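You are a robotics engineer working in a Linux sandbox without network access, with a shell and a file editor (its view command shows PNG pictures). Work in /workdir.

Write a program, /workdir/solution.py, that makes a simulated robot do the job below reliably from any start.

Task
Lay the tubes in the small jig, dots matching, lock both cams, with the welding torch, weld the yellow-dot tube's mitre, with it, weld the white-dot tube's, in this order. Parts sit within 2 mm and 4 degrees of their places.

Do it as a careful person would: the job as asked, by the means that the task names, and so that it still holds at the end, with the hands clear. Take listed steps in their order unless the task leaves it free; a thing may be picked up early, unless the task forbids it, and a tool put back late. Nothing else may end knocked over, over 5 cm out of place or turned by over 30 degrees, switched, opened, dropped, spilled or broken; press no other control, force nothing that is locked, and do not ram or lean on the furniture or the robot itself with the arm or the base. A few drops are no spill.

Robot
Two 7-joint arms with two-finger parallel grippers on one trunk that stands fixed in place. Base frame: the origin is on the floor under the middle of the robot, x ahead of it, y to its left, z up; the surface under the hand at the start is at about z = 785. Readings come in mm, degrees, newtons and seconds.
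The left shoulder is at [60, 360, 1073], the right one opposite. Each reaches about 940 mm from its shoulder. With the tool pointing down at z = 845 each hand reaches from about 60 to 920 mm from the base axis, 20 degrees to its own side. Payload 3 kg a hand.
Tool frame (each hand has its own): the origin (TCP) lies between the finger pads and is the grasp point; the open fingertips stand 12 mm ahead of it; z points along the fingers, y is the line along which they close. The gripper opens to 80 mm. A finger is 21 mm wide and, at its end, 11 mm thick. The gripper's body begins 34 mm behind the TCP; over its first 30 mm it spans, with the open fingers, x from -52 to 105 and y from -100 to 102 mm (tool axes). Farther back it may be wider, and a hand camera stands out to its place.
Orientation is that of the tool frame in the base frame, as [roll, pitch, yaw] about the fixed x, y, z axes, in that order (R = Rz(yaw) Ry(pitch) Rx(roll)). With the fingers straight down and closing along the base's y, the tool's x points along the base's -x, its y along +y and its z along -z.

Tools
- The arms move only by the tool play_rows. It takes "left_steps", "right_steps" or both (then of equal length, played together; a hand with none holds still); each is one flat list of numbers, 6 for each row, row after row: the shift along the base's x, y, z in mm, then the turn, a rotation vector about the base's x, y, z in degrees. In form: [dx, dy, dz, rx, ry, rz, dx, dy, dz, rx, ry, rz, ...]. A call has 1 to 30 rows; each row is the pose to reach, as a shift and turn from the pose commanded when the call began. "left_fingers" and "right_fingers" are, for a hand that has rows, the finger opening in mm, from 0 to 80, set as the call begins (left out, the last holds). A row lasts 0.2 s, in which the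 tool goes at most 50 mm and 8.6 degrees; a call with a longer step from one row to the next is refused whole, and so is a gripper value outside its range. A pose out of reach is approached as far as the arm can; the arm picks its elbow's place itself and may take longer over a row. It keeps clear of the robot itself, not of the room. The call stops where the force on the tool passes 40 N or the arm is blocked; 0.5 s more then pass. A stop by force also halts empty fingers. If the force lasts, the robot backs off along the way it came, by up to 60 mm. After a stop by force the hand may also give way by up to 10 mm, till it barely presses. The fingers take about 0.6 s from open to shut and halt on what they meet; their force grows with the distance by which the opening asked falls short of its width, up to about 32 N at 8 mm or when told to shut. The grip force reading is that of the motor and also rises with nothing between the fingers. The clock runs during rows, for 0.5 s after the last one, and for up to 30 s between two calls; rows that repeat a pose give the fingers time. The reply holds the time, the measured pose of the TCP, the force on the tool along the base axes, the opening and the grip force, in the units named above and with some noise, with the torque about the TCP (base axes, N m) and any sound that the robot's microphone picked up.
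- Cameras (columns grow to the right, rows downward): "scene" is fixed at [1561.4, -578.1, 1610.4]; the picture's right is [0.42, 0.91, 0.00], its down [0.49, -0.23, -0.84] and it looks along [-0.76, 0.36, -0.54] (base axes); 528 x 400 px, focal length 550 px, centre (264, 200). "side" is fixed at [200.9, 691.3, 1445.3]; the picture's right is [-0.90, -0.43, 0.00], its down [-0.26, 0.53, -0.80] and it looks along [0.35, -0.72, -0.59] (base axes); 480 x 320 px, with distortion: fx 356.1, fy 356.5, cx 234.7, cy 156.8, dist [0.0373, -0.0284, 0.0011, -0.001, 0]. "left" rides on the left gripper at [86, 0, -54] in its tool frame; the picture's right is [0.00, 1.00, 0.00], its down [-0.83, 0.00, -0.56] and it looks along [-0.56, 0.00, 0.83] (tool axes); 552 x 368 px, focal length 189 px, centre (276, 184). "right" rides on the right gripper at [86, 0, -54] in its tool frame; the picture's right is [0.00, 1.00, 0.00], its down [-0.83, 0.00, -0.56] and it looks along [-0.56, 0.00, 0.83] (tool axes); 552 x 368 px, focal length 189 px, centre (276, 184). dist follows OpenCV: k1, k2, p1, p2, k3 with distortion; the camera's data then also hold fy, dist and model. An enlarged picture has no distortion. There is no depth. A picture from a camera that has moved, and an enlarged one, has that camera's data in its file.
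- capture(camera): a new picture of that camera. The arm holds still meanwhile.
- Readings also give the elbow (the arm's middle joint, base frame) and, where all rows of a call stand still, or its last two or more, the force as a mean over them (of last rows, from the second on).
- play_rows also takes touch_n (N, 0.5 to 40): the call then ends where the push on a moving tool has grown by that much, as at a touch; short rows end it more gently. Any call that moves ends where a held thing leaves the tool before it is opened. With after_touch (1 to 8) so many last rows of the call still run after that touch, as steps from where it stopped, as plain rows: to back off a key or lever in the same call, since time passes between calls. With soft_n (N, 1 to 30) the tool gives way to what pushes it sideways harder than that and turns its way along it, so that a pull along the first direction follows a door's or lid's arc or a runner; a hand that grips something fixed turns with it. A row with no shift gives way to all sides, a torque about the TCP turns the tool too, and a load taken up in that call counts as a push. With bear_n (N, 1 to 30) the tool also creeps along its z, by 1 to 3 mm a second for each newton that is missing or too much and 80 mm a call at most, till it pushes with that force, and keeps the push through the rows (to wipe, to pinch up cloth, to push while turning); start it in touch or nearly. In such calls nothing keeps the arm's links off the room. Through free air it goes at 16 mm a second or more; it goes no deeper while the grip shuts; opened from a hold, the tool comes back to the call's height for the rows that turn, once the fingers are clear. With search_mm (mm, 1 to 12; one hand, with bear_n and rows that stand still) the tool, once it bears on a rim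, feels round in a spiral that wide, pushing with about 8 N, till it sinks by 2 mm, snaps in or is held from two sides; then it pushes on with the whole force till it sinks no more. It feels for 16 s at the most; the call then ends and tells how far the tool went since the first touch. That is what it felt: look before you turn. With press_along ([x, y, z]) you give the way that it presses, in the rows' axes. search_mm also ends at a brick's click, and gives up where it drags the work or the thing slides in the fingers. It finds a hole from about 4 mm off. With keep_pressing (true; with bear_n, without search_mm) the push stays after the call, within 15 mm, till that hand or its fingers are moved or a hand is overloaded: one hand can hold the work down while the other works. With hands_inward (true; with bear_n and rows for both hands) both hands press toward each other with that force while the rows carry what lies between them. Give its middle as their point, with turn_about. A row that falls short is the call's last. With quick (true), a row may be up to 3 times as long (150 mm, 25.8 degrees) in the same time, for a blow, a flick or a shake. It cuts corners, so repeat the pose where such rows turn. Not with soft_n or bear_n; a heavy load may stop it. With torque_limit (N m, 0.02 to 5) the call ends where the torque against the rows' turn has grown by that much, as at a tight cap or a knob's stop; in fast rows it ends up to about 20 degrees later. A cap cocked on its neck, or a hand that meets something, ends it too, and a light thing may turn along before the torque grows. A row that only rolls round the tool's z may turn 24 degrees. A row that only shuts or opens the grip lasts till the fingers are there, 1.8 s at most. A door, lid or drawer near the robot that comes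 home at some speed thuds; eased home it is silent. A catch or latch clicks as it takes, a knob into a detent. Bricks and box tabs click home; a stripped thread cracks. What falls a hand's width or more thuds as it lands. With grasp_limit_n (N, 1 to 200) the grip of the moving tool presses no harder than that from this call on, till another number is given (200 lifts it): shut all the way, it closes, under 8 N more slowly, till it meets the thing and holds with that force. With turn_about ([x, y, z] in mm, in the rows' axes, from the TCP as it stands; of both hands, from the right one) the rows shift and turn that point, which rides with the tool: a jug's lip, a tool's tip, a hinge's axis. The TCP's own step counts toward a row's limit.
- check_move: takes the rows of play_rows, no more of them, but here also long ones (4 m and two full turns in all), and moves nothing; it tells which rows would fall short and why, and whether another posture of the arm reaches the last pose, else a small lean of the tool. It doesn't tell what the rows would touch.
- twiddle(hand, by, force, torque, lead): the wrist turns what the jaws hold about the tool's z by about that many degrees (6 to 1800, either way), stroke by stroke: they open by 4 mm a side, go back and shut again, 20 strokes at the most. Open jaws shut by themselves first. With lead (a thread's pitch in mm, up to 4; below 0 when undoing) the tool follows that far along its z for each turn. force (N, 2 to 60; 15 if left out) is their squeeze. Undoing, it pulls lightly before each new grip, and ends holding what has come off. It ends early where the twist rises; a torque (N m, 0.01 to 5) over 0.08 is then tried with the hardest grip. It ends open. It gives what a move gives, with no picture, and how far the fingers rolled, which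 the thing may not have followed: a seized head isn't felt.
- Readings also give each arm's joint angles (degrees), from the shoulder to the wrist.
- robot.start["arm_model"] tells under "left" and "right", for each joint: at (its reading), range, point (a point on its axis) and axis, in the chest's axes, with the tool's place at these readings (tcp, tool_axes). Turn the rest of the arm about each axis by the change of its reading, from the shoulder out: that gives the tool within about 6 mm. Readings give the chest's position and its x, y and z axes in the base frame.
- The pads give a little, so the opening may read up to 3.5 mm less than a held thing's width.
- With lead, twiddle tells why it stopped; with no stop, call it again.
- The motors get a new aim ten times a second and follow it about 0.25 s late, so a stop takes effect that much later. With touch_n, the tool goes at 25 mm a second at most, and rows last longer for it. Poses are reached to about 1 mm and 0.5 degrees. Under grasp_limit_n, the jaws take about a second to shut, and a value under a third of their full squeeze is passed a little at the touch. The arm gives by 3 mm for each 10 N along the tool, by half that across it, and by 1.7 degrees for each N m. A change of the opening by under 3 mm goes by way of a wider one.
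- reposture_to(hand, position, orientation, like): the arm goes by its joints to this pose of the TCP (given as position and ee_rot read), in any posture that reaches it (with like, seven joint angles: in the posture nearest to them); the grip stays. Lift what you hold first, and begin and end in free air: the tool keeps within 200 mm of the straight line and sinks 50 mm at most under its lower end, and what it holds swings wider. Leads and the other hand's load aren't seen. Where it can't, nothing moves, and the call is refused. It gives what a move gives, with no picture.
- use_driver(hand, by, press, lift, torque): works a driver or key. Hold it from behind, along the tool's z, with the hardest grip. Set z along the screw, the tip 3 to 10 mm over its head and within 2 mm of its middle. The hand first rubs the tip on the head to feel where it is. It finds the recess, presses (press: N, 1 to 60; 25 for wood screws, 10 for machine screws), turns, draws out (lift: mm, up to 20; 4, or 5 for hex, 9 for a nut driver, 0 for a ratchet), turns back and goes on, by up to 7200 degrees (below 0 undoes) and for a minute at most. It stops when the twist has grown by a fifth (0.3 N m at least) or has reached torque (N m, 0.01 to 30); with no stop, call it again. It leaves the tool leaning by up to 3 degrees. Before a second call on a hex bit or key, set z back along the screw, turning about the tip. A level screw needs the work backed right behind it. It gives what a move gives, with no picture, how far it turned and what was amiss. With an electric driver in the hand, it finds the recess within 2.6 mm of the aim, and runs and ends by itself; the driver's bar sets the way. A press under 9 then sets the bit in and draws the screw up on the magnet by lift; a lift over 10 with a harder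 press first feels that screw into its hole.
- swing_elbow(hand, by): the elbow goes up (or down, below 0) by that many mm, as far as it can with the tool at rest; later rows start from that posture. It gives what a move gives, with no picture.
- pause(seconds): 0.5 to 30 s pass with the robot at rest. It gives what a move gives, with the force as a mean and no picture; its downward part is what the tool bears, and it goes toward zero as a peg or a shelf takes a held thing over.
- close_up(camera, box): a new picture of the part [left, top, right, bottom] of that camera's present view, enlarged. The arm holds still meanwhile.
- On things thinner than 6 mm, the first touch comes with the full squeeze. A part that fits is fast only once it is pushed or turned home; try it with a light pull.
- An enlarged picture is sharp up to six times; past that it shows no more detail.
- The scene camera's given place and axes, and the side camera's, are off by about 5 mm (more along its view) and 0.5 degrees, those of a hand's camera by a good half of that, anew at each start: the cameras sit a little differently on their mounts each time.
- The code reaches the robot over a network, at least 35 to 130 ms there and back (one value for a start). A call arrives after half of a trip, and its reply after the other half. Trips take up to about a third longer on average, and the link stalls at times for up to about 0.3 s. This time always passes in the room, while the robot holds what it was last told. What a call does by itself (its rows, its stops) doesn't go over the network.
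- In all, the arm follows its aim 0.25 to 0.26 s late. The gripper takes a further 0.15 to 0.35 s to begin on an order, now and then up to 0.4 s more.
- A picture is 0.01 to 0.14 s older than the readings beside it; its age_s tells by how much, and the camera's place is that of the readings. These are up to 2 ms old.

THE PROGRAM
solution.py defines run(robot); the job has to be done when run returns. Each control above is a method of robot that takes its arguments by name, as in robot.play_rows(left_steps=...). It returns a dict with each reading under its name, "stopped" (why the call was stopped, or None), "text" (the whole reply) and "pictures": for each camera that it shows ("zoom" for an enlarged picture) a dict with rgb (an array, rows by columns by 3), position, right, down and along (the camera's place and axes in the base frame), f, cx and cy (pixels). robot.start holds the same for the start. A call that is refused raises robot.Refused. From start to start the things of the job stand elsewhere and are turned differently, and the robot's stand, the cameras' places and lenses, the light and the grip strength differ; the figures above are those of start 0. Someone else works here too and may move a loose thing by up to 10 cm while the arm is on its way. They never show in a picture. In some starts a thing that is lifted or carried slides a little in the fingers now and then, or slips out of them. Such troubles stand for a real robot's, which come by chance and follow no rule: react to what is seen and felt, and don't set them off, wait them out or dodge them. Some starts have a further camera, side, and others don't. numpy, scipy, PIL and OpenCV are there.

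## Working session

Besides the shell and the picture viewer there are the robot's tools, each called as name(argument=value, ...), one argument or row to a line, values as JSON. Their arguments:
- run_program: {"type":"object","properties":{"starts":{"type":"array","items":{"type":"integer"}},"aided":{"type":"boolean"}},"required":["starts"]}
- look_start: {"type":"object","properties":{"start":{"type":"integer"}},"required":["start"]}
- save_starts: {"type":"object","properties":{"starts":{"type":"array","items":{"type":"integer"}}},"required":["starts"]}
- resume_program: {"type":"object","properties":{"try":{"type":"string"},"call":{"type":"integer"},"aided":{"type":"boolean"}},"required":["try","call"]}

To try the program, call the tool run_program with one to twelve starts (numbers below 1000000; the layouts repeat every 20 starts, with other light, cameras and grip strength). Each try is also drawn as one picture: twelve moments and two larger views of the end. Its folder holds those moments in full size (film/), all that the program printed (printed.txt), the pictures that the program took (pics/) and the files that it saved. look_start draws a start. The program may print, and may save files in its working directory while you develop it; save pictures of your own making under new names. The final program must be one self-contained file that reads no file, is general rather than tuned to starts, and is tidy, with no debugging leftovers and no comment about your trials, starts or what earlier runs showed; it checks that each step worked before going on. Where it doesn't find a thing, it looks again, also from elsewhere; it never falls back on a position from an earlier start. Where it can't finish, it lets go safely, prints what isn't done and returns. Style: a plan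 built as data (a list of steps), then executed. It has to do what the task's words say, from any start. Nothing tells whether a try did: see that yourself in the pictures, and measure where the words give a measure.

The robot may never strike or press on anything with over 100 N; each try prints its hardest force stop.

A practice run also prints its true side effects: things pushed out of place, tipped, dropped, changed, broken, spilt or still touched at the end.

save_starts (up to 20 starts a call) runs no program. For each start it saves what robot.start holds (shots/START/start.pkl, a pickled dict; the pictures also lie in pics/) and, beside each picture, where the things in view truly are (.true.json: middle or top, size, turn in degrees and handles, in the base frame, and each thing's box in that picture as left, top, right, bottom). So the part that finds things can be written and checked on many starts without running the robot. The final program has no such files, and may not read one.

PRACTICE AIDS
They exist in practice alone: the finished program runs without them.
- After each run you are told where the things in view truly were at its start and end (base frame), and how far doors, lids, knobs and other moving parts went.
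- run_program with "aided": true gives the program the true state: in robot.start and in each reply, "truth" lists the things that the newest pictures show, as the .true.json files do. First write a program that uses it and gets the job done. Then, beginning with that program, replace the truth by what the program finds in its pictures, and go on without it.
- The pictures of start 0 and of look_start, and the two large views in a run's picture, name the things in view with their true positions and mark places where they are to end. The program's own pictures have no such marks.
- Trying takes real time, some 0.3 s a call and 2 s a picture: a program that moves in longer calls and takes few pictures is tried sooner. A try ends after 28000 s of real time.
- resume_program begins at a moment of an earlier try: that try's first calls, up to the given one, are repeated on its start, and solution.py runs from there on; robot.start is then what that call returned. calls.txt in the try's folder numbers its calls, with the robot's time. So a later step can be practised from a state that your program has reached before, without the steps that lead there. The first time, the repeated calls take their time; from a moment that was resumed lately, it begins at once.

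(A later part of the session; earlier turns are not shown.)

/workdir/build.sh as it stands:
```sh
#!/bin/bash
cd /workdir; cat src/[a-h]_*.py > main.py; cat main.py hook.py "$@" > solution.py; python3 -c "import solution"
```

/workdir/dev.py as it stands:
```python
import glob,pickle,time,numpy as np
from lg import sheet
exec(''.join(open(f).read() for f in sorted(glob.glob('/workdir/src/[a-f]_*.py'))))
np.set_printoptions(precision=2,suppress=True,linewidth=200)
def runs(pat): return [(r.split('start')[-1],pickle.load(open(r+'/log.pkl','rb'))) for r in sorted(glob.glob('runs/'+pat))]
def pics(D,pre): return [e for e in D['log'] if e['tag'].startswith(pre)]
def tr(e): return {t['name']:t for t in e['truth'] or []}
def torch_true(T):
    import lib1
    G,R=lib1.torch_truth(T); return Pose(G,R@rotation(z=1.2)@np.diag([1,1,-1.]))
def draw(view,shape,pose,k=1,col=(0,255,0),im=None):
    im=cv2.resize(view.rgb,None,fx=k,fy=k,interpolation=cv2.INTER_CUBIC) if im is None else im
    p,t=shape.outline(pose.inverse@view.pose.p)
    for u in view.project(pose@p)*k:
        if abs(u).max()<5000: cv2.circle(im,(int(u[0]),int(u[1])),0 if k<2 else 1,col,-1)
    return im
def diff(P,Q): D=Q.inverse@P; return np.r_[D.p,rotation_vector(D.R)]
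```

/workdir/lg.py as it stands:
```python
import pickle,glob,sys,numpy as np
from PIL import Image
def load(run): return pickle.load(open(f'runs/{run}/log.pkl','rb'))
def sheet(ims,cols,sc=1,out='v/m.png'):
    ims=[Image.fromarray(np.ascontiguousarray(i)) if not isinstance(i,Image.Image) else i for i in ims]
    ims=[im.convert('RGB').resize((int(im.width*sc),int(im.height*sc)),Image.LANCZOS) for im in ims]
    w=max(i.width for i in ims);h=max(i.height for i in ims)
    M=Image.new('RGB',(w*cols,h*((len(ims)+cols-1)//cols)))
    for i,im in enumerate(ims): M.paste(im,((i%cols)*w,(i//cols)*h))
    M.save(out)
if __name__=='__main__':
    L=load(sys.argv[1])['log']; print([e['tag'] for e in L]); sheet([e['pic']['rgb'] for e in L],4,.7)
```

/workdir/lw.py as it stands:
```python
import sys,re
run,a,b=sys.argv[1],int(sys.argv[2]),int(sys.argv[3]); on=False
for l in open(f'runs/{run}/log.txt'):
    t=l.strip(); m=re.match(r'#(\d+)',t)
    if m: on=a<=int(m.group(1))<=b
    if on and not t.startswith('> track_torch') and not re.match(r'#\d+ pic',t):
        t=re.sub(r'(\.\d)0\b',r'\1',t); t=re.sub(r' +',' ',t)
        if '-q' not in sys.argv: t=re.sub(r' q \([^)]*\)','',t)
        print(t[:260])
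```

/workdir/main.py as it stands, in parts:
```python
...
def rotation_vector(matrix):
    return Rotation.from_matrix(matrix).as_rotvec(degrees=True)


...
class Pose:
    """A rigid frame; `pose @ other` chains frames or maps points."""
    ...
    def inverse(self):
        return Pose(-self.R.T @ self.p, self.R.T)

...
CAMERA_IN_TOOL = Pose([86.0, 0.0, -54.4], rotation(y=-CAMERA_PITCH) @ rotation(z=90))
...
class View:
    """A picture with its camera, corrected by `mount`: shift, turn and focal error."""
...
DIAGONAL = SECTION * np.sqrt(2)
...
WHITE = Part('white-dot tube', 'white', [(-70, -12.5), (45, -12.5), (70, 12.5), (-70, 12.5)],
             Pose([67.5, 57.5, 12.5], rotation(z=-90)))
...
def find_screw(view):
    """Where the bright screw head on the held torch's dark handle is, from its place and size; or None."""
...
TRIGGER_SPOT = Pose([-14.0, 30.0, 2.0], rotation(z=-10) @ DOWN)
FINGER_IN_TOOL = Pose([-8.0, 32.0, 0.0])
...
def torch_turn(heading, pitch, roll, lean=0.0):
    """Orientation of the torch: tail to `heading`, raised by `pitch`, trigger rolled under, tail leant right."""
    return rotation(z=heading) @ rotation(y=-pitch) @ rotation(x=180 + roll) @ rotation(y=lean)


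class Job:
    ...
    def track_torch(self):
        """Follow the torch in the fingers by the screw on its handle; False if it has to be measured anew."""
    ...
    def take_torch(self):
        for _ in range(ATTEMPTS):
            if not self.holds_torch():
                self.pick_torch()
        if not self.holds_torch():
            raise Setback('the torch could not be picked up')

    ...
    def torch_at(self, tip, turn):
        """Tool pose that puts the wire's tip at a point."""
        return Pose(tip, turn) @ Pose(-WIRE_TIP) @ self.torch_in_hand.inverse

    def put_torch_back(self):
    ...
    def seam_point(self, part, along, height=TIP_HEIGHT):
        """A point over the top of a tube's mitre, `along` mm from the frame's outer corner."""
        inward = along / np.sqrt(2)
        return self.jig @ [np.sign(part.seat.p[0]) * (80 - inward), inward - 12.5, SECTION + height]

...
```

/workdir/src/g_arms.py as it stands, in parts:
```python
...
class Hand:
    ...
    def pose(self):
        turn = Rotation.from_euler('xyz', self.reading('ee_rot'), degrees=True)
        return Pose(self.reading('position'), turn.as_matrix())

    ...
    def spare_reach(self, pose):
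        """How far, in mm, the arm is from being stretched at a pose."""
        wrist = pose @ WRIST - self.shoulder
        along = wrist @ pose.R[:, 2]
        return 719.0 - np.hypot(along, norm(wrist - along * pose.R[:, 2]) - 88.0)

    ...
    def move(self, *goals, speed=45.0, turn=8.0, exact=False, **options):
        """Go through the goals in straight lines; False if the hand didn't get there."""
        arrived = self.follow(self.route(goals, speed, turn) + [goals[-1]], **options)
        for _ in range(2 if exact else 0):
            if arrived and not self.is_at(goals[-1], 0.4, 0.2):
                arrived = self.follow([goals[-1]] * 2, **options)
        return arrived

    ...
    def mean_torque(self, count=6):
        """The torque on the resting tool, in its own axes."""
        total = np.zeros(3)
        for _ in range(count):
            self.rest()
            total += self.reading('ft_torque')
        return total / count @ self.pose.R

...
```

View /workdir/v/m.png

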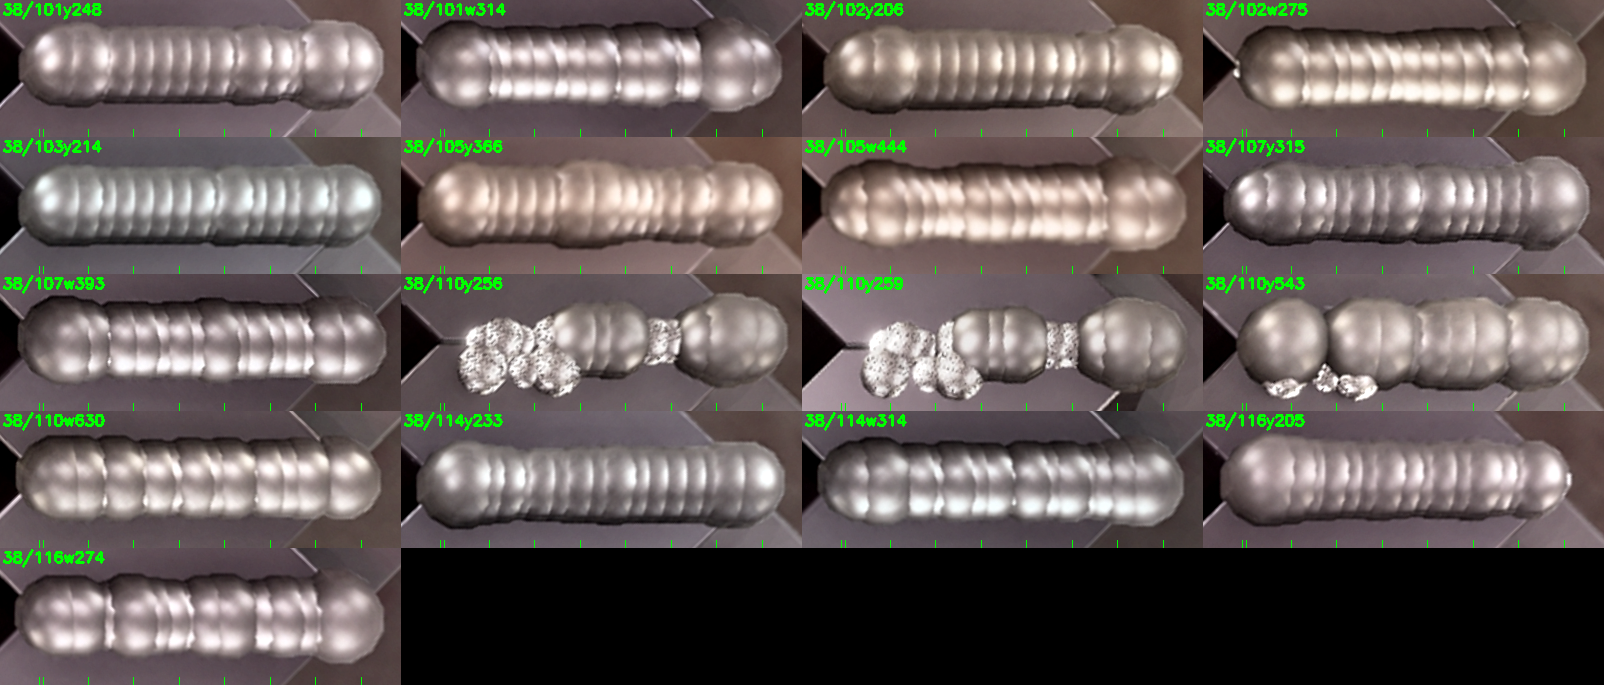

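```bash
cd /workdir && python3 lw.py 038_start103 212 345 | grep -v "^> \|#[0-9]* [0-9.]* paus" | cut -c1-210; echo; python3 lw.py 038_start102 186 212 | cut -c1-200
```

```text
#212 365.8 play (l 7 (598.3 -154.7 971.3) F (-0.3 -0.4 0.1) T [ 0.03 0.01 -0.01] gap 70.3)
#215 369.2 play (l 7 (598.3 -5.3 1050.6) F (-0.5 -0.4 1.1) T [ 0. -0.02 -0.02] gap 70.3)
< bare_stretches:yellow ()
< weld:yellow None
< take_torch None
< track_torch True tip in hand [267.85 -82.22 25.47] <[13.7 -0. -0.2] [ 2.3 5. -179.5]>
#218 373.2 play (r 10 (757.8 -203.6 1138.8) F (-0.2 0.3 -6.3) T [-0. -0.15 0.43] gap 35.1)
< track_torch True tip in hand [267.51 -81.91 29.63] <[13.7 0. 0.2] [ 2.3 5.9 -179.4]>
< mean_torque [ 0.02 -0.12 0.42]
#227 382.4 play (r 3 (763.8 -215.6 1138.4) F (0.2 0.5 -6.1) T [-0.01 -0.15 0.42] gap 35.0)
< track_torch True tip in hand [267.4 -81.72 31.11] <[13.7 0. 0.3] [ 2.3 6.2 -179.3]>
< mean_torque [ 0.04 -0.13 0.43]
< hover:white True
#236 393.5 play (l 13 (575.6 -121.5 1074.1) F (-0.4 0.4 0.2) T [-0.03 0. -0.02] gap 70.3)
#239 397.9 play (l 13 (710.0 -37.5 1074.4) F (-0.6 0.2 0.6) T [ 0.02 -0.01 0.02] gap 70.3)
< track_torch True tip in hand [267.26 -81.5 32.79] <[13.7 0.1 0.5] [ 2.3 6.5 -179.3]>
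< measure_tip False tip in hand [267.26 -81.5 32.79] <[13.7 0.1 0.5] [ 2.3 6.5 -179.3]>
< take_torch None
< track_torch True tip in hand [267.25 -81.46 33.01] <[13.7 0.1 0.5] [ 2.3 6.6 -179.3]>
#246 403.0 play (r 3 (759.6 -208.6 1138.9) F (0.6 -0.1 -6.4) T [ 0.03 -0.1 0.46] gap 35.0)
< track_torch True tip in hand [267.19 -81.44 33.51] <[13.7 0.1 0.5] [ 2.3 6.7 -179.3]>
< mean_torque [ 0.01 -0.13 0.43]
#255 412.4 play (r 3 (763.3 -218.7 1137.8) F (0.0 -0.5 -7.2) T [ 0.03 -0.14 0.42] gap 35.0)
< track_torch True tip in hand [267.08 -81.34 34.56] <[13.7 0.1 0.6] [ 2.3 6.9 -179.3]>
< mean_torque [ 0.03 -0.12 0.41]
< hover:white True
#264 423.5 play (l 13 (574.1 -121.8 1074.2) F (-0.2 -0.3 -1.3) T [-0.02 0. -0. ] gap 70.3)
#267 427.9 play (l 13 (709.8 -38.5 1073.8) F (-0.3 -0.2 0.5) T [ 0. -0.01 -0.02] gap 70.3)
< track_torch True tip in hand [266.93 -81.16 36.12] <[13.7 0.1 0.8] [ 2.3 7.2 -179.2]>
< measure_tip False tip in hand [266.93 -81.16 36.12] <[13.7 0.1 0.8] [ 2.3 7.2 -179.2]>
#272 435.1 play (l 21 (539.6 439.9 1055.7) F (0.0 -0.5 0.0) T [ 0.01 -0.02 -0.03] gap 70.3)
#273 440.1 play (r 22 (685.0 -343.6 1052.2) F (0.0 -0.2 -5.8) T [ 0.13 0.12 -0.02] gap 35.0)
#274 445.1 play (r 22 (685.6 -343.1 1003.0) F (0.2 0.3 -5.5) T [-0.05 0.07 -0.07] gap 35.0)
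#275 449.7 play (r 20 (684.8 -342.4 892.3) F (0.9 0.4 -6.9) T [-0.06 -0.01 -0.07] gap 35.0)
#276 454.1 play (r 19 (685.4 -343.6 802.6) F (-0.3 0.5 0.3) T [-0.02 0.1 -0.05] gap 35.0)
#277 456.8 play (r 4 (685.3 -343.6 802.8) F (0.1 0.4 0.5) T [-0.01 0.04 -0.01] gap 59.8)
#278 459.0 play (r 8 (684.8 -343.3 900.4) F (-0.6 -0.2 -0.3) T [-0.01 0.01 -0.01] gap 59.8)
< put_torch_back None
#279 460.0 play (l 2 (540.1 440.1 1055.4) F (-0.9 0.0 0.7) T [-0.02 0.04 0.01] gap 70.3)
#280 462.6 play (r 10 (653.2 -410.4 1136.2) F (-0.1 -0.8 -0.4) T [-0.01 0.01 -0. ] gap 59.8)
= search_torch (<[ 673. -351.5 803.5] [178.6 -0.9 37.4]> 0.56)
< find_torch <[ 673. -351.5 803.5] [178.6 -0.9 37.4]>
#283 468.3 play (r 12 (682.9 -344.5 856.8) F (-0.2 0.1 -0.3) T [ 0.01 -0.03 0. ] gap 59.8)
#286 470.7 play (r 2 (685.7 -343.1 835.9) F (0.0 1.0 -0.3) T [-0.02 0.01 0.01] gap 59.8)
#287 472.7 play (r 7 (685.5 -342.4 803.2) F (0.3 -0.4 0.2) T [ 0.01 -0.01 0.04] gap 59.8)
#288 474.4 play (r 4 (685.3 -342.2 803.1) F (-1.4 -0.1 0.7) T [-0.03 0. -0.04] gap 35.1)
#289 481.1 play (r 30 (684.9 -343.0 1010.8) F (0.3 0.6 -5.9) T [0.01 0.1 0.04] gap 35.1)
#290 487.8 play (r 30 (685.4 -343.5 1131.8) F (0.2 -0.6 -6.3) T [-0.01 0.05 0.26] gap 35.1)
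< pick_torch None
< take_torch None
< track_torch False tip in hand [266.55 -89.07 26.79] <[14.6 -0.4 1.1] [ -0.1 5.8 179.1]>
#293 492.1 play (r 11 (759.0 -206.4 1139.8) F (0.3 -0.5 -6.9) T [-0.03 -0.11 0.41] gap 35.1)
< track_torch False tip in hand [261.37 -84.99 65.72] <[14.3 -0. 4.6] [ -0. 13.9 179.9]>
#296 494.9 play (r 4 (760.7 -213.0 1139.4) F (1.1 0.6 -5.9) T [-0.05 -0.11 0.44] gap 35.1)
< track_torch True tip in hand [257.25 -83.68 81.96] <[13.9 0.1 6.1] [ 0. 17.3 -179.8]>
#299 497.2 play (r 2 (762.6 -221.6 1138.3) F (0.2 -0.5 -7.7) T [-0.06 -0.13 0.39] gap 35.1)
< track_torch True tip in hand [256.03 -83.45 85.99] <[13.8 0.1 6.5] [ 0. 18.2 -179.7]>
< mean_torque [-0.05 -0.09 0.4 ]
#308 506.7 play (r 4 (770.2 -241.4 1135.5) F (0.3 1.3 -6.7) T [ 0. -0.08 0.38] gap 35.1)
< track_torch True tip in hand [256.34 -83.15 85.32] <[13.8 0.1 6.4] [ 0. 18.1 -179.7]>
< mean_torque [-0.05 -0.11 0.38]
#317 515.6 play (r 2 (771.4 -253.5 1131.6) F (0.1 -0.4 -6.2) T [-0.07 -0.07 0.37] gap 35.1)
< track_torch True tip in hand [256.03 -82.94 86.46] <[13.8 0.2 6.5] [ 0. 18.3 -179.6]>
< mean_torque [-0.04 -0.04 0.37]
< hover:white True
#326 528.2 play (l 20 (574.2 -123.0 1073.0) F (-0.8 0.3 0.1) T [0.02 0. 0.02] gap 70.3)
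#329 532.6 play (l 13 (709.0 -40.8 1072.9) F (0.0 0.2 -0.5) T [-0.02 0.03 0.04] gap 70.3)
< track_torch True tip in hand [255.97 -82.82 86.75] <[13.7 0.2 6.5] [ 0. 18.4 -179.6]>
< measure_tip True tip in hand [254.78 -80.53 93.07] <[13.8 0.1 6.9] [ 1.3 19.4 -179. ]>
#334 538.1 play (r 8 (788.5 -273.8 1101.2) F (-0.9 -0.7 -6.2) T [-0.06 -0.04 0.36] gap 35.1)
#335 539.5 play (l 4 (724.2 -16.9 1137.1) F (0.7 0.1 0.4) T [ 0.06 -0.03 -0.01] gap 70.3)
#336 542.7 repo (l 0 (724.1 -17.0 1138.1) F (1.2 -1.1 0.6) T [-0.03 -0.01 -0.01] gap 70.3)
#337 545.5 play (l 11 (760.3 -215.7 1077.8) F (0.5 -0.6 1.0) T [-0.03 0.03 0. ] gap 70.3)
< face_torch True
#338 547.5 play (l 10 (764.0 -242.3 1070.1) F (0.0 0.2 0.0) T [ 0.02 -0. -0.02] gap 70.3) !! left hand out of reach, approached as far as the arm can: row 7 (row 7: the arm is stretched; short by 7.0 mm and 0.0
#339 551.0 play (l 15 (720.6 3.3 1143.1) F (-0.3 -0.3 -0.2) T [-0.02 0.01 0.02] gap 70.3)
#340 552.0 play (l 2 (720.6 3.2 1143.1) F (-1.1 0.8 0.2) T [ 0.01 -0.03 0.02] gap 70.3)
#341 555.0 repo (l 0 (721.3 3.3 1142.9) F (0.0 0.2 -0.6) T [-0.01 -0.03 -0.02] gap 70.3)
< back_away None
#342 556.7 play (r 11 (787.0 -278.0 1131.7) F (-0.3 0.3 -6.0) T [-0.06 -0.03 0.32] gap 35.1) !! right hand out of reach, approached as far as the arm can: row 5 (row 5: the arm is stretched; short by 14.0 mm an
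< weld_stretches:white False
< take_torch None
< track_torch True tip in hand [254.9 -80.37 92.88] <[13.8 0.1 6.8] [ 1.3 19.3 -179. ]>
#345 559.6 play (r 5 (764.5 -228.0 1138.3) F (0.8 -0.6 -7.4) T [-0.05 -0.08 0.41] gap 35.1)

#186 325.3 play (l 2 (529.8 85.1 1055.3) F (0.3 -1.2 0.5) T [ 0.02 -0.03 -0.03] gap 70.5)
#187 328.5 repo (l 0 (530.0 85.4 1055.3) F (-0.4 -0.2 0.7) T [-0.01 0.04 0.01] gap 70.5)
< back_away None
#188 331.3 play (r 11 (601.1 -261.0 1113.4) F (-0.4 -1.6 -6.3) T [0.05 0.05 0.27] gap 35.0)
< weld_stretches:yellow True
#189 334.1 play (l 11 (441.3 -178.7 974.4) F (0.3 1.2 -0.1) T [ 0. -0.01 -0. ] gap 70.5)
#192 337.0 play (l 5 (463.5 -215.5 972.3) F (0.3 0.6 0.1) T [ 0.04 -0.01 0.02] gap 70.5)
#195 340.6 play (l 9 (446.5 -188.4 974.7) F (0.3 0.0 0.2) T [-0.02 -0.03 -0.01] gap 70.5)
#198 346.0 play (l 18 (441.4 -195.2 975.3) F (0.1 0.8 0.0) T [-0.01 -0.05 -0.06] gap 70.5)
#201 349.6 play (l 9 (440.5 -233.9 970.4) F (-14.0 0.2 1.8) T [-1.35 -0.1 0.43] gap 70.5)
> bare_stretches:yellow
#204 352.7 play (l 7 (453.5 -152.9 970.9) F (0.2 -0.1 -0.6) T [0.01 0.02 0.02] gap 70.5)
#207 356.0 play (l 7 (451.8 -2.8 1050.0) F (-0.9 -0.5 0.0) T [0.03 0. 0.02] gap 70.5)
< bare_stretches:yellow ()
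< weld:yellow None
> weld:white
> take_torch
< take_torch None
> hover:white
< track_torch True tip in hand [267.74 -77.62 -28.33] <[12.1 0.2 -3.6] [ 1.5 -6.1 -178.5]>
#210 360.1 play (r 11 (710.5 -152.6 1107.3) F (0.3 -0.3 -7.5) T [ 0.06 -0.09 0.27] gap 35.3)
< track_torch False tip in hand [270.22 -76.01 14.95] <[13.6 0.7 -0.1] [ 0.1 3.4 -178.2]>
```

View /workdir/runs/038_start103/film.png

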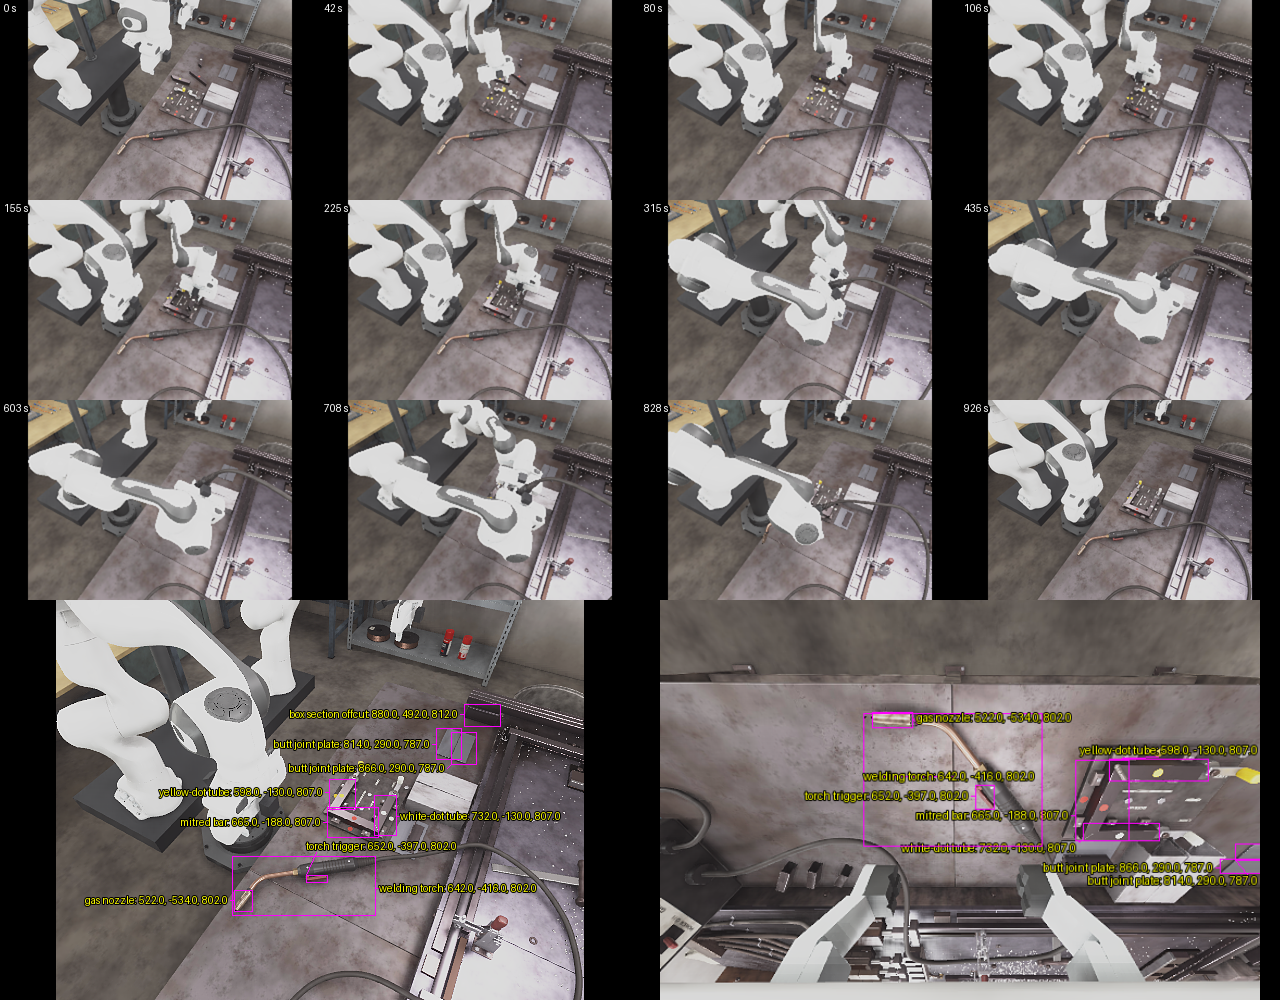

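```bash
cd /workdir && cat > x11.py <<'EOF'
def probe(job):
    part=WHITE; spot=job.seam_point(part,DIAGONAL/2,40)
    job.take_torch(); job.track_torch()
    st=[(h,p,l) for p,hs in((48,(0,12,24)),(58,(24,12,0)),(68,(0,12,24)),(78,(24,12,0))) for h in hs for l in (14,6)]
    for h,p,l in st:
        if abs(job.twist)>14 or job.screw_in_hand is None: job.put_torch_back(); job.take_torch(); job.track_torch()
        tw=job.twist; goal=job.torch_at(spot,torch_turn(job.jig.yaw+h,p,90,l))
        if job.right.spare_reach(goal)<-25: continue
        job.right.move(goal,speed=25,turn=5); job.track_torch(); T=job.right.mean_torque(4)
        torch=job.right.pose@job.torch_in_hand; R=torch.R
        f=least_squares(lambda a:rotation_vector(torch_turn(a[0],a[1],90,a[2])@R.T),[h,p,l]).x
        with open('probe.txt','a') as o: print(h,p,l,*['%.1f'%x for x in (*f,job.twist,job.twist-tw)],*['%.3f'%x for x in T],'%.0f %.0f'%(job.right.spare_reach(job.right.pose),job.left.spare_reach(torch@TRIGGER_SPOT@FINGER_IN_TOOL.inverse)),file=o)
    job.put_torch_back()
PLAN=PLAN[:2]+[('probe',probe)]
EOF
./build.sh x11.py
```

```text
(no output)
```

run_program(
  starts=[103,84,110],
  aided=true,
)

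```text
start 103: the program ran to its end; ended at 340 s after 211 calls; force stops 0; side effects: none; picture: runs/039_start103/film.png
truly, at the start (base frame, mm): mitred bar middle [680.0, 133.0, 797.0], turned -114.0 degrees; yellow-dot tube middle [576.0, 53.0, 797.0], turned -177.0 degrees; white-dot tube middle [631.0, 307.0, 797.0], turned -77.0 degrees; welding torch middle [641.0, -416.0, 801.0], turned -4.0 degrees; yellow cam lever middle [610.0, -40.0, 811.0], turned to 90.0 degrees (shut 0.0, open 90.0); torch trigger middle [652.0, -396.0, 802.0], turned to -0.0 degrees (shut 0.0, open 8.0); white cam lever middle [720.0, -40.0, 811.0], turned to 90.0 degrees (shut 0.0, open 90.0); angle bracket middle [837.0, -150.0, 804.0], turned -90.0 degrees; fillet base plate middle [820.0, -150.0, 787.0], turned -90.0 degrees
truly, at the end (base frame, mm): mitred bar middle [680.0, 133.0, 797.0], turned -114.0 degrees; yellow-dot tube middle [576.0, 53.0, 797.0], turned -177.0 degrees; white-dot tube middle [631.0, 307.0, 797.0], turned -77.0 degrees; welding torch middle [644.0, -416.0, 802.0], turned -2.0 degrees; torch trigger middle [654.0, -396.0, 802.0], turned to -0.0 degrees (shut 0.0, open 8.0); fillet base plate middle [820.0, -150.0, 787.0], turned -90.0 degrees; angle bracket middle [837.0, -150.0, 804.0], turned -90.0 degrees; gas nozzle middle [526.0, -535.0, 801.0], turned -2.0 degrees; torch cable middle [961.0, -478.0, 851.0]; white cam lever middle [720.0, -40.0, 811.0], turned to 90.0 degrees (shut 0.0, open 90.0); yellow cam lever middle [610.0, -40.0, 811.0], turned to 90.0 degrees (shut 0.0, open 90.0); near clamp arm middle [1019.0, -381.0, 900.0], turned to 1.3 degrees (shut 0.0, open 85.0); near clamp handle middle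 [1051.0, -381.0, 950.0], turned to -0.0 degrees (shut 0.0, open 60.0); channel offcut middle [860.0, -21.0, 810.0], turned -90.0 degrees; first ram pusher middle [1002.0, -566.0, 877.0], slid to 21.7 (shut 0.0, open 25.0); near frame rail middle [996.0, -108.0, 869.0], turned -90.0 degrees
truly, parts that move: yellow cam lever turns from 0 (shut) to 90 (open) degrees: 90 at the start, 90 to 90 on the way, 90 at the end; torch trigger turns from 0 (shut) to 8 (open) degrees: -0 at the start, -0 to -0 on the way, -0 at the end; white cam lever turns from 0 (shut) to 90 (open) degrees: 90 at the start, 90 to 90 on the way, 90 at the end; near clamp arm turns from 0 (shut) to 85 (open) degrees: 1.3 at the start, 1.3 to 1.3 on the way, 1.3 at the end; near clamp handle turns from 0 (shut) to 60 (open) degrees: -0 at the start, -0 to -0 on the way, -0 at the end; first ram pusher slides from 0 (shut) to 25 (open) mm: 21.7 at the start, 21.7 to 21.7 on the way, 21.7 at the end
The job is done.

start 84: the program ran to its end; ended at 1589 s after 706 calls; force stops 0; side effects: none; picture: runs/039_start84/film.png
truly, at the start (base frame, mm): mitred bar middle [610.0, 421.0, 797.0], turned -41.0 degrees; yellow-dot tube middle [625.0, 266.0, 797.0], turned 2.0 degrees; white-dot tube middle [672.0, 313.0, 797.0], turned -2.0 degrees; welding torch middle [644.0, -360.0, 801.0], turned -6.0 degrees; yellow cam lever middle [610.0, 60.0, 811.0], turned to 90.0 degrees (shut 0.0, open 90.0); torch cable middle [710.0, -282.0, 824.0]; white cam lever middle [720.0, 60.0, 811.0], turned to 90.0 degrees (shut 0.0, open 90.0); butt joint plate middle [814.0, 390.0, 787.0], turned -90.0 degrees; torch trigger middle [656.0, -341.0, 801.0], turned to -0.0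 degrees (shut 0.0, open 8.0); angle bracket middle [837.0, -50.0, 804.0], turned -90.0 degrees; fillet base plate middle [820.0, -50.0, 787.0], turned -90.0 degrees; butt joint plate middle [866.0, 390.0, 787.0], turned -90.0 degrees; channel offcut middle [860.0, 156.0, 810.0], turned -92.0 degrees
truly, at the end (base frame, mm): mitred bar middle [610.0, 421.0, 797.0], turned -41.0 degrees; yellow-dot tube middle [625.0, 266.0, 797.0], turned 2.0 degrees; white-dot tube middle [672.0, 313.0, 797.0], turned -2.0 degrees; welding torch middle [647.0, -360.0, 800.0], turned -3.0 degrees; torch cable middle [700.0, -273.0, 818.0]; torch trigger middle [658.0, -340.0, 801.0], turned to -0.0 degrees (shut 0.0, open 8.0); gas nozzle middle [527.0, -477.0, 798.0], turned -3.0 degrees; fillet base plate middle [820.0, -50.0, 787.0], turned -90.0 degrees; angle bracket middle [837.0, -50.0, 804.0], turned -90.0 degrees; near clamp arm middle [1019.0, -281.0, 900.0], turned to 1.3 degrees (shut 0.0, open 85.0); first ram pusher middle [1002.0, -466.0, 877.0], slid to 21.7 (shut 0.0, open 25.0); white cam lever middle [720.0, 60.0, 811.0], turned to 90.0 degrees (shut 0.0, open 90.0); near clamp handle middle [1051.0, -281.0, 950.0], turned to -0.0 degrees (shut 0.0, open 60.0); yellow cam lever middle [610.0, 60.0, 811.0], turned to 90.0 degrees (shut 0.0, open 90.0); butt joint plate middle [814.0, 390.0, 787.0], turned -90.0 degrees; tube offcut middle [888.0, -620.0, 800.0], turned -35.0 degrees
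truly, parts that move: yellow cam lever turns from 0 (shut) to 90 (open) degrees: 90 at the start, 89.9 to 90 on the way, 90 at the end; white cam lever turns from 0 (shut) to 90 (open) degrees: 90 at the start, 90 to 90 on the way, 90 at the end; torch trigger turns from 0 (shut) to 8 (open) degrees: -0 at the start, -0 to -0 on the way, -0 at the end; near clamp arm turns from 0 (shut) to 85 (open) degrees: 1.3 at the start, 1.3 to 1.3 on the way, 1.3 at the end; near clamp handle turns from 0 (shut) to 60 (open) degrees: -0 at the start, -0 to -0 on the way, -0 at the end; first ram pusher slides from 0 (shut) to 25 (open) mm: 21.7 at the start, 21.7 to 21.7 on the way, 21.7 at the end
The job is done.

start 110: the program ran to its end; ended at 244 s after 190 calls; force stops 0; side effects: none; picture: runs/039_start110/film.png
truly, at the start (base frame, mm): mitred bar middle [603.0, 272.0, 797.0], turned 104.0 degrees; yellow-dot tube middle [582.0, 437.0, 797.0], turned -164.0 degrees; white-dot tube middle [591.0, 357.0, 797.0], turned -170.0 degrees; welding torch middle [631.0, -312.0, 802.0], turned 3.0 degrees; yellow cam lever middle [610.0, 110.0, 811.0], turned to 90.0 degrees (shut 0.0, open 90.0); torch trigger middle [640.0, -292.0, 802.0], turned to -0.0 degrees (shut 0.0, open 8.0); butt joint plate middle [814.0, 440.0, 787.0], turned -90.0 degrees; white cam lever middle [720.0, 110.0, 811.0], turned to 90.0 degrees (shut 0.0, open 90.0)
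truly, at the end (base frame, mm): mitred bar middle [603.0, 272.0, 797.0], turned 104.0 degrees; yellow-dot tube middle [582.0, 437.0, 797.0], turned -164.0 degrees; white-dot tube middle [591.0, 357.0, 797.0], turned -170.0 degrees; welding torch middle [630.0, -314.0, 802.0], turned 6.0 degrees; torch trigger middle [638.0, -293.0, 802.0], turned to -0.0 degrees (shut 0.0, open 8.0); gas nozzle middle [529.0, -448.0, 802.0], turned 6.0 degrees; fillet base plate middle [820.0, 0.0, 787.0], turned -90.0 degrees; angle bracket middle [837.0, 0.0, 804.0], turned -90.0 degrees; torch cable middle [981.0, -269.0, 860.0]; near clamp arm middle [1019.0, -231.0, 900.0], turned to 1.3 degrees (shut 0.0, open 85.0); yellow cam lever middle [610.0, 110.0, 811.0], turned to 90.0 degrees (shut 0.0, open 90.0); white cam lever middle [720.0, 110.0, 811.0], turned to 90.0 degrees (shut 0.0, open 90.0); butt joint plate middle [814.0, 440.0, 787.0], turned -90.0 degrees; first ram pusher middle [1002.0, -416.0, 877.0], slid to 21.7 (shut 0.0, open 25.0); near clamp handle middle [1051.0, -231.0, 950.0], turned to -0.0 degrees (shut 0.0, open 60.0); tube offcut middle [888.0, -570.0, 800.0], turned -35.0 degrees
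truly, parts that move: yellow cam lever turns from 0 (shut) to 90 (open) degrees: 90 at the start, 90 to 90 on the way, 90 at the end; torch trigger turns from 0 (shut) to 8 (open) degrees: -0 at the start, -0 to -0 on the way, -0 at the end; white cam lever turns from 0 (shut) to 90 (open) degrees: 90 at the start, 90 to 90 on the way, 90 at the end; near clamp arm turns from 0 (shut) to 85 (open) degrees: 1.3 at the start, 1.3 to 1.3 on the way, 1.3 at the end; wire speed dial turns from 0 (shut) to 240 (open) degrees: 120 at the start, 120 to 120 on the way, 120 at the end; near clamp handle turns from 0 (shut) to 60 (open) degrees: -0 at the start, -0 to -0 on the way, -0 at the end; first ram pusher slides from 0 (shut) to 25 (open) mm: 21.7 at the start, 21.7 to 21.7 on the way, 21.7 at the end
The job is done.
```

```bash
cd /workdir; for r in runs/039_*; do echo $r; cat $r/probe.txt; done
```

```text
runs/039_start103
0 48 14 -0.0 48.0 13.1 -4.6 0.9 0.021 0.081 0.164 36 -83
0 48 6 -0.7 47.6 5.4 -4.2 0.3 0.009 0.030 0.225 19 -57
12 48 14 6.5 48.0 9.9 -4.1 0.1 0.044 0.010 0.208 1 -53
12 58 14 12.4 57.8 13.9 -3.8 0.3 0.043 -0.060 0.335 22 -21
12 58 6 11.9 57.9 6.2 -3.9 -0.1 0.049 -0.121 0.384 14 8
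0 58 14 0.0 58.1 13.6 -3.7 0.2 0.009 0.050 0.331 79 -45
0 58 6 -0.1 58.1 5.6 -3.6 0.1 0.010 -0.039 0.370 63 -19
0 68 14 0.3 67.5 13.9 -3.2 0.4 0.007 -0.001 0.373 120 -5
0 68 6 -0.0 68.2 6.0 -3.2 0.0 0.017 -0.051 0.427 110 18
12 68 14 12.0 67.9 14.0 -3.2 -0.0 0.042 -0.067 0.392 64 11
12 68 6 12.0 68.0 6.3 -3.3 -0.1 0.038 -0.153 0.401 60 40
24 68 14 23.9 68.1 14.4 -4.0 -0.7 0.102 -0.147 0.386 7 21
24 68 6 24.5 67.5 23.9 -21.4 -17.5 0.018 -0.097 0.341 8 49
24 78 14 24.1 77.1 21.0 -12.1 -6.9 -0.000 -0.123 0.391 40 42
24 78 6 24.7 77.4 17.5 -23.6 -11.5 -0.045 -0.173 0.415 37 76
12 78 14 12.2 77.7 14.0 -4.7 0.1 0.051 -0.115 0.402 100 42
12 78 6 11.9 77.7 11.0 -9.8 -5.1 0.002 -0.121 0.442 103 70
0 78 14 0.5 78.0 13.9 -10.0 -0.1 -0.036 -0.040 0.446 153 34
0 78 6 -0.6 78.1 7.6 -11.2 -1.3 -0.050 -0.075 0.471 153 54
runs/039_start110
0 48 14 -0.1 47.8 12.4 -0.3 1.5 -0.013 0.109 0.154 49 -22
0 48 6 -0.3 48.0 5.5 0.0 0.3 -0.007 0.064 0.237 28 1
12 48 14 11.9 48.0 13.8 0.2 0.2 0.023 0.063 0.191 1 9
12 48 6 12.1 48.0 13.1 0.4 0.2 0.007 0.062 0.195 -1 12
24 58 14 14.4 49.9 13.1 0.5 0.1 0.026 0.053 0.220 -0 27
24 58 6 14.9 50.2 12.7 0.6 0.1 0.067 0.033 0.217 -0 33
12 58 14 12.0 57.5 13.1 1.4 0.7 0.031 0.013 0.334 41 48
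12 58 6 12.1 58.2 6.2 1.4 0.0 0.031 -0.054 0.394 23 74
0 58 14 -0.3 58.2 13.5 1.7 0.3 0.005 0.078 0.351 95 18
0 58 6 -0.2 57.8 6.2 1.8 0.2 0.009 0.048 0.395 73 39
0 68 14 0.4 67.8 13.2 2.2 0.3 0.012 0.023 0.474 131 65
0 68 6 -0.4 68.2 6.0 2.3 0.1 0.020 0.015 0.467 118 82
12 68 14 12.0 68.1 13.8 2.3 0.0 0.036 -0.015 0.435 78 84
12 68 6 12.5 66.9 6.2 2.6 0.3 0.026 -0.063 0.443 71 116
24 68 14 23.7 68.1 13.8 2.7 0.0 0.083 -0.090 0.414 24 100
24 68 6 24.2 67.7 6.2 2.6 -0.0 0.031 -0.128 0.431 19 130
24 78 14 24.0 78.0 13.8 2.7 0.0 0.041 -0.110 0.468 57 128
24 78 6 24.0 78.3 6.3 2.6 -0.0 0.038 -0.124 0.457 61 157
12 78 14 12.1 77.7 13.8 2.6 -0.0 0.020 -0.026 0.458 118 124
12 78 6 11.7 78.1 6.2 2.6 0.0 0.018 -0.068 0.469 116 149
0 78 14 0.5 77.9 14.0 2.6 -0.0 -0.010 0.005 0.457 168 106
0 78 6 -0.3 78.2 6.0 2.6 0.0 -0.010 0.001 0.477 159 123
runs/039_start84
0 48 14 -0.0 48.1 14.2 0.0 0.0 0.045 0.045 -0.166 57 -42
0 48 6 -0.0 48.0 5.9 0.0 0.0 0.061 0.043 -0.180 32 -15
12 48 14 11.7 48.3 14.3 0.0 0.0 0.060 0.017 -0.167 6 -9
12 48 6 12.0 47.7 5.7 0.0 0.0 0.097 0.021 -0.180 1 29
24 58 14 23.1 57.1 13.1 0.0 0.0 0.082 0.080 -0.192 1 52
24 58 6 22.2 56.3 5.0 0.0 0.0 0.061 0.080 -0.225 0 80
12 58 14 11.7 58.2 14.0 0.0 0.0 0.057 0.037 -0.206 42 27
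12 58 6 12.2 58.5 6.3 0.0 0.0 0.040 0.059 -0.231 26 56
0 58 14 0.2 58.1 14.2 0.0 0.0 0.029 0.033 -0.195 95 1
0 58 6 -0.1 58.0 6.2 0.0 0.0 0.043 0.043 -0.229 76 24
0 68 14 -0.3 68.1 14.1 0.0 0.0 0.010 0.047 -0.237 136 42
0 68 6 0.2 68.1 6.4 0.0 0.0 0.000 0.049 -0.246 118 65
12 68 14 11.8 68.1 14.3 0.0 0.0 0.048 0.064 -0.233 80 63
12 68 6 11.7 67.8 6.0 0.0 0.0 0.039 0.062 -0.257 71 90
24 68 14 23.9 67.9 13.9 0.0 0.0 0.080 0.089 -0.200 23 77
24 68 6 23.9 68.2 6.0 0.0 0.0 0.063 0.072 -0.245 21 107
24 78 14 23.9 77.9 14.1 0.0 0.0 0.089 0.074 -0.213 58 102
24 78 6 23.9 77.6 5.9 0.0 0.0 0.082 0.125 -0.244 61 131
12 78 14 11.6 78.2 14.2 0.0 0.0 0.034 0.077 -0.223 119 99
12 78 6 11.7 78.0 6.3 0.0 0.0 0.033 0.065 -0.250 116 124
0 78 14 -0.3 78.1 13.8 0.0 0.0 0.005 0.045 -0.233 174 85
0 78 6 0.1 78.0 6.2 0.0 0.0 0.004 0.047 -0.269 164 107
```

```bash
cd /workdir && cat > t39.py <<'EOF'
from dev import *
import sys
ims=[]
for pat in sys.argv[2:]:
  for name,D in runs(pat):
    E=[e for e in D['log'] if e['tag'].endswith('track_torch')]
    res=[find_screw(View(e['pic'],e['mount'],Pose([-10.5,0,-1.5]).inverse@CAMERA_IN_TOOL)) for e in E]
    print(name,len(E),''.join('.' if r is None else '#' for r in res))
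    bad=[e for e,r in zip(E,res) if r is None]; good=[e for e,r in zip(E,res) if r is not None]
    for e in bad[:int(sys.argv[1])]+good[:1]:
        im=cv2.resize(e['pic']['rgb'][20:320,176:376],None,fx=1.35,fy=1.35,interpolation=cv2.INTER_CUBIC); cv2.putText(im,'%s #%d'%(name,e['n']),(2,14),0,.5,(0,255,0),2); ims.append(im)
sheet(ims,6,1)
EOF
python3 t39.py 3 '039_start84' '034_start84' '038_start110'; grep "(r " runs/034_start84/log.txt | sed 's/  */ /g' | sed -n '30,34p' | cut -c1-170
```

```text
84 47 #..............................................
84 31 ######.....#######..###########
110 63 #######..############################################..########
 #243 441.80 play (r 8 (687.80 -289.50 900.60) F (0.40 -0.70 -0.60) T [ 0.01 -0.01 -0.01] gap 59.70 q (-2 26 9 108 -5 45 -24)) 
 #245 445.10 play (r 9 (649.40 -312.70 1136.00) F (0.30 0.60 0.00) T [0.01 0.03 0.04] gap 59.70 q (0 12 7 90 -4 87 -12)) 
 #248 451.30 play (r 11 (693.20 -292.30 857.50) F (-0.10 0.30 -0.90) T [0.03 0.01 0. ] gap 59.70 q (-1 31 7 107 -5 41 -23)) 
 #251 453.60 play (r 2 (691.30 -291.90 837.10) F (-0.40 -0.40 -0.20) T [-0.01 0.01 -0.02] gap 59.70 q (-1 33 7 107 -6 38 -22)) 
 #252 455.70 play (r 8 (690.90 -293.00 801.50) F (-0.10 0.20 -0.30) T [ 0.03 -0.01 0.05] gap 59.70 q (0 37 6 107 -7 35 -22)) 
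```

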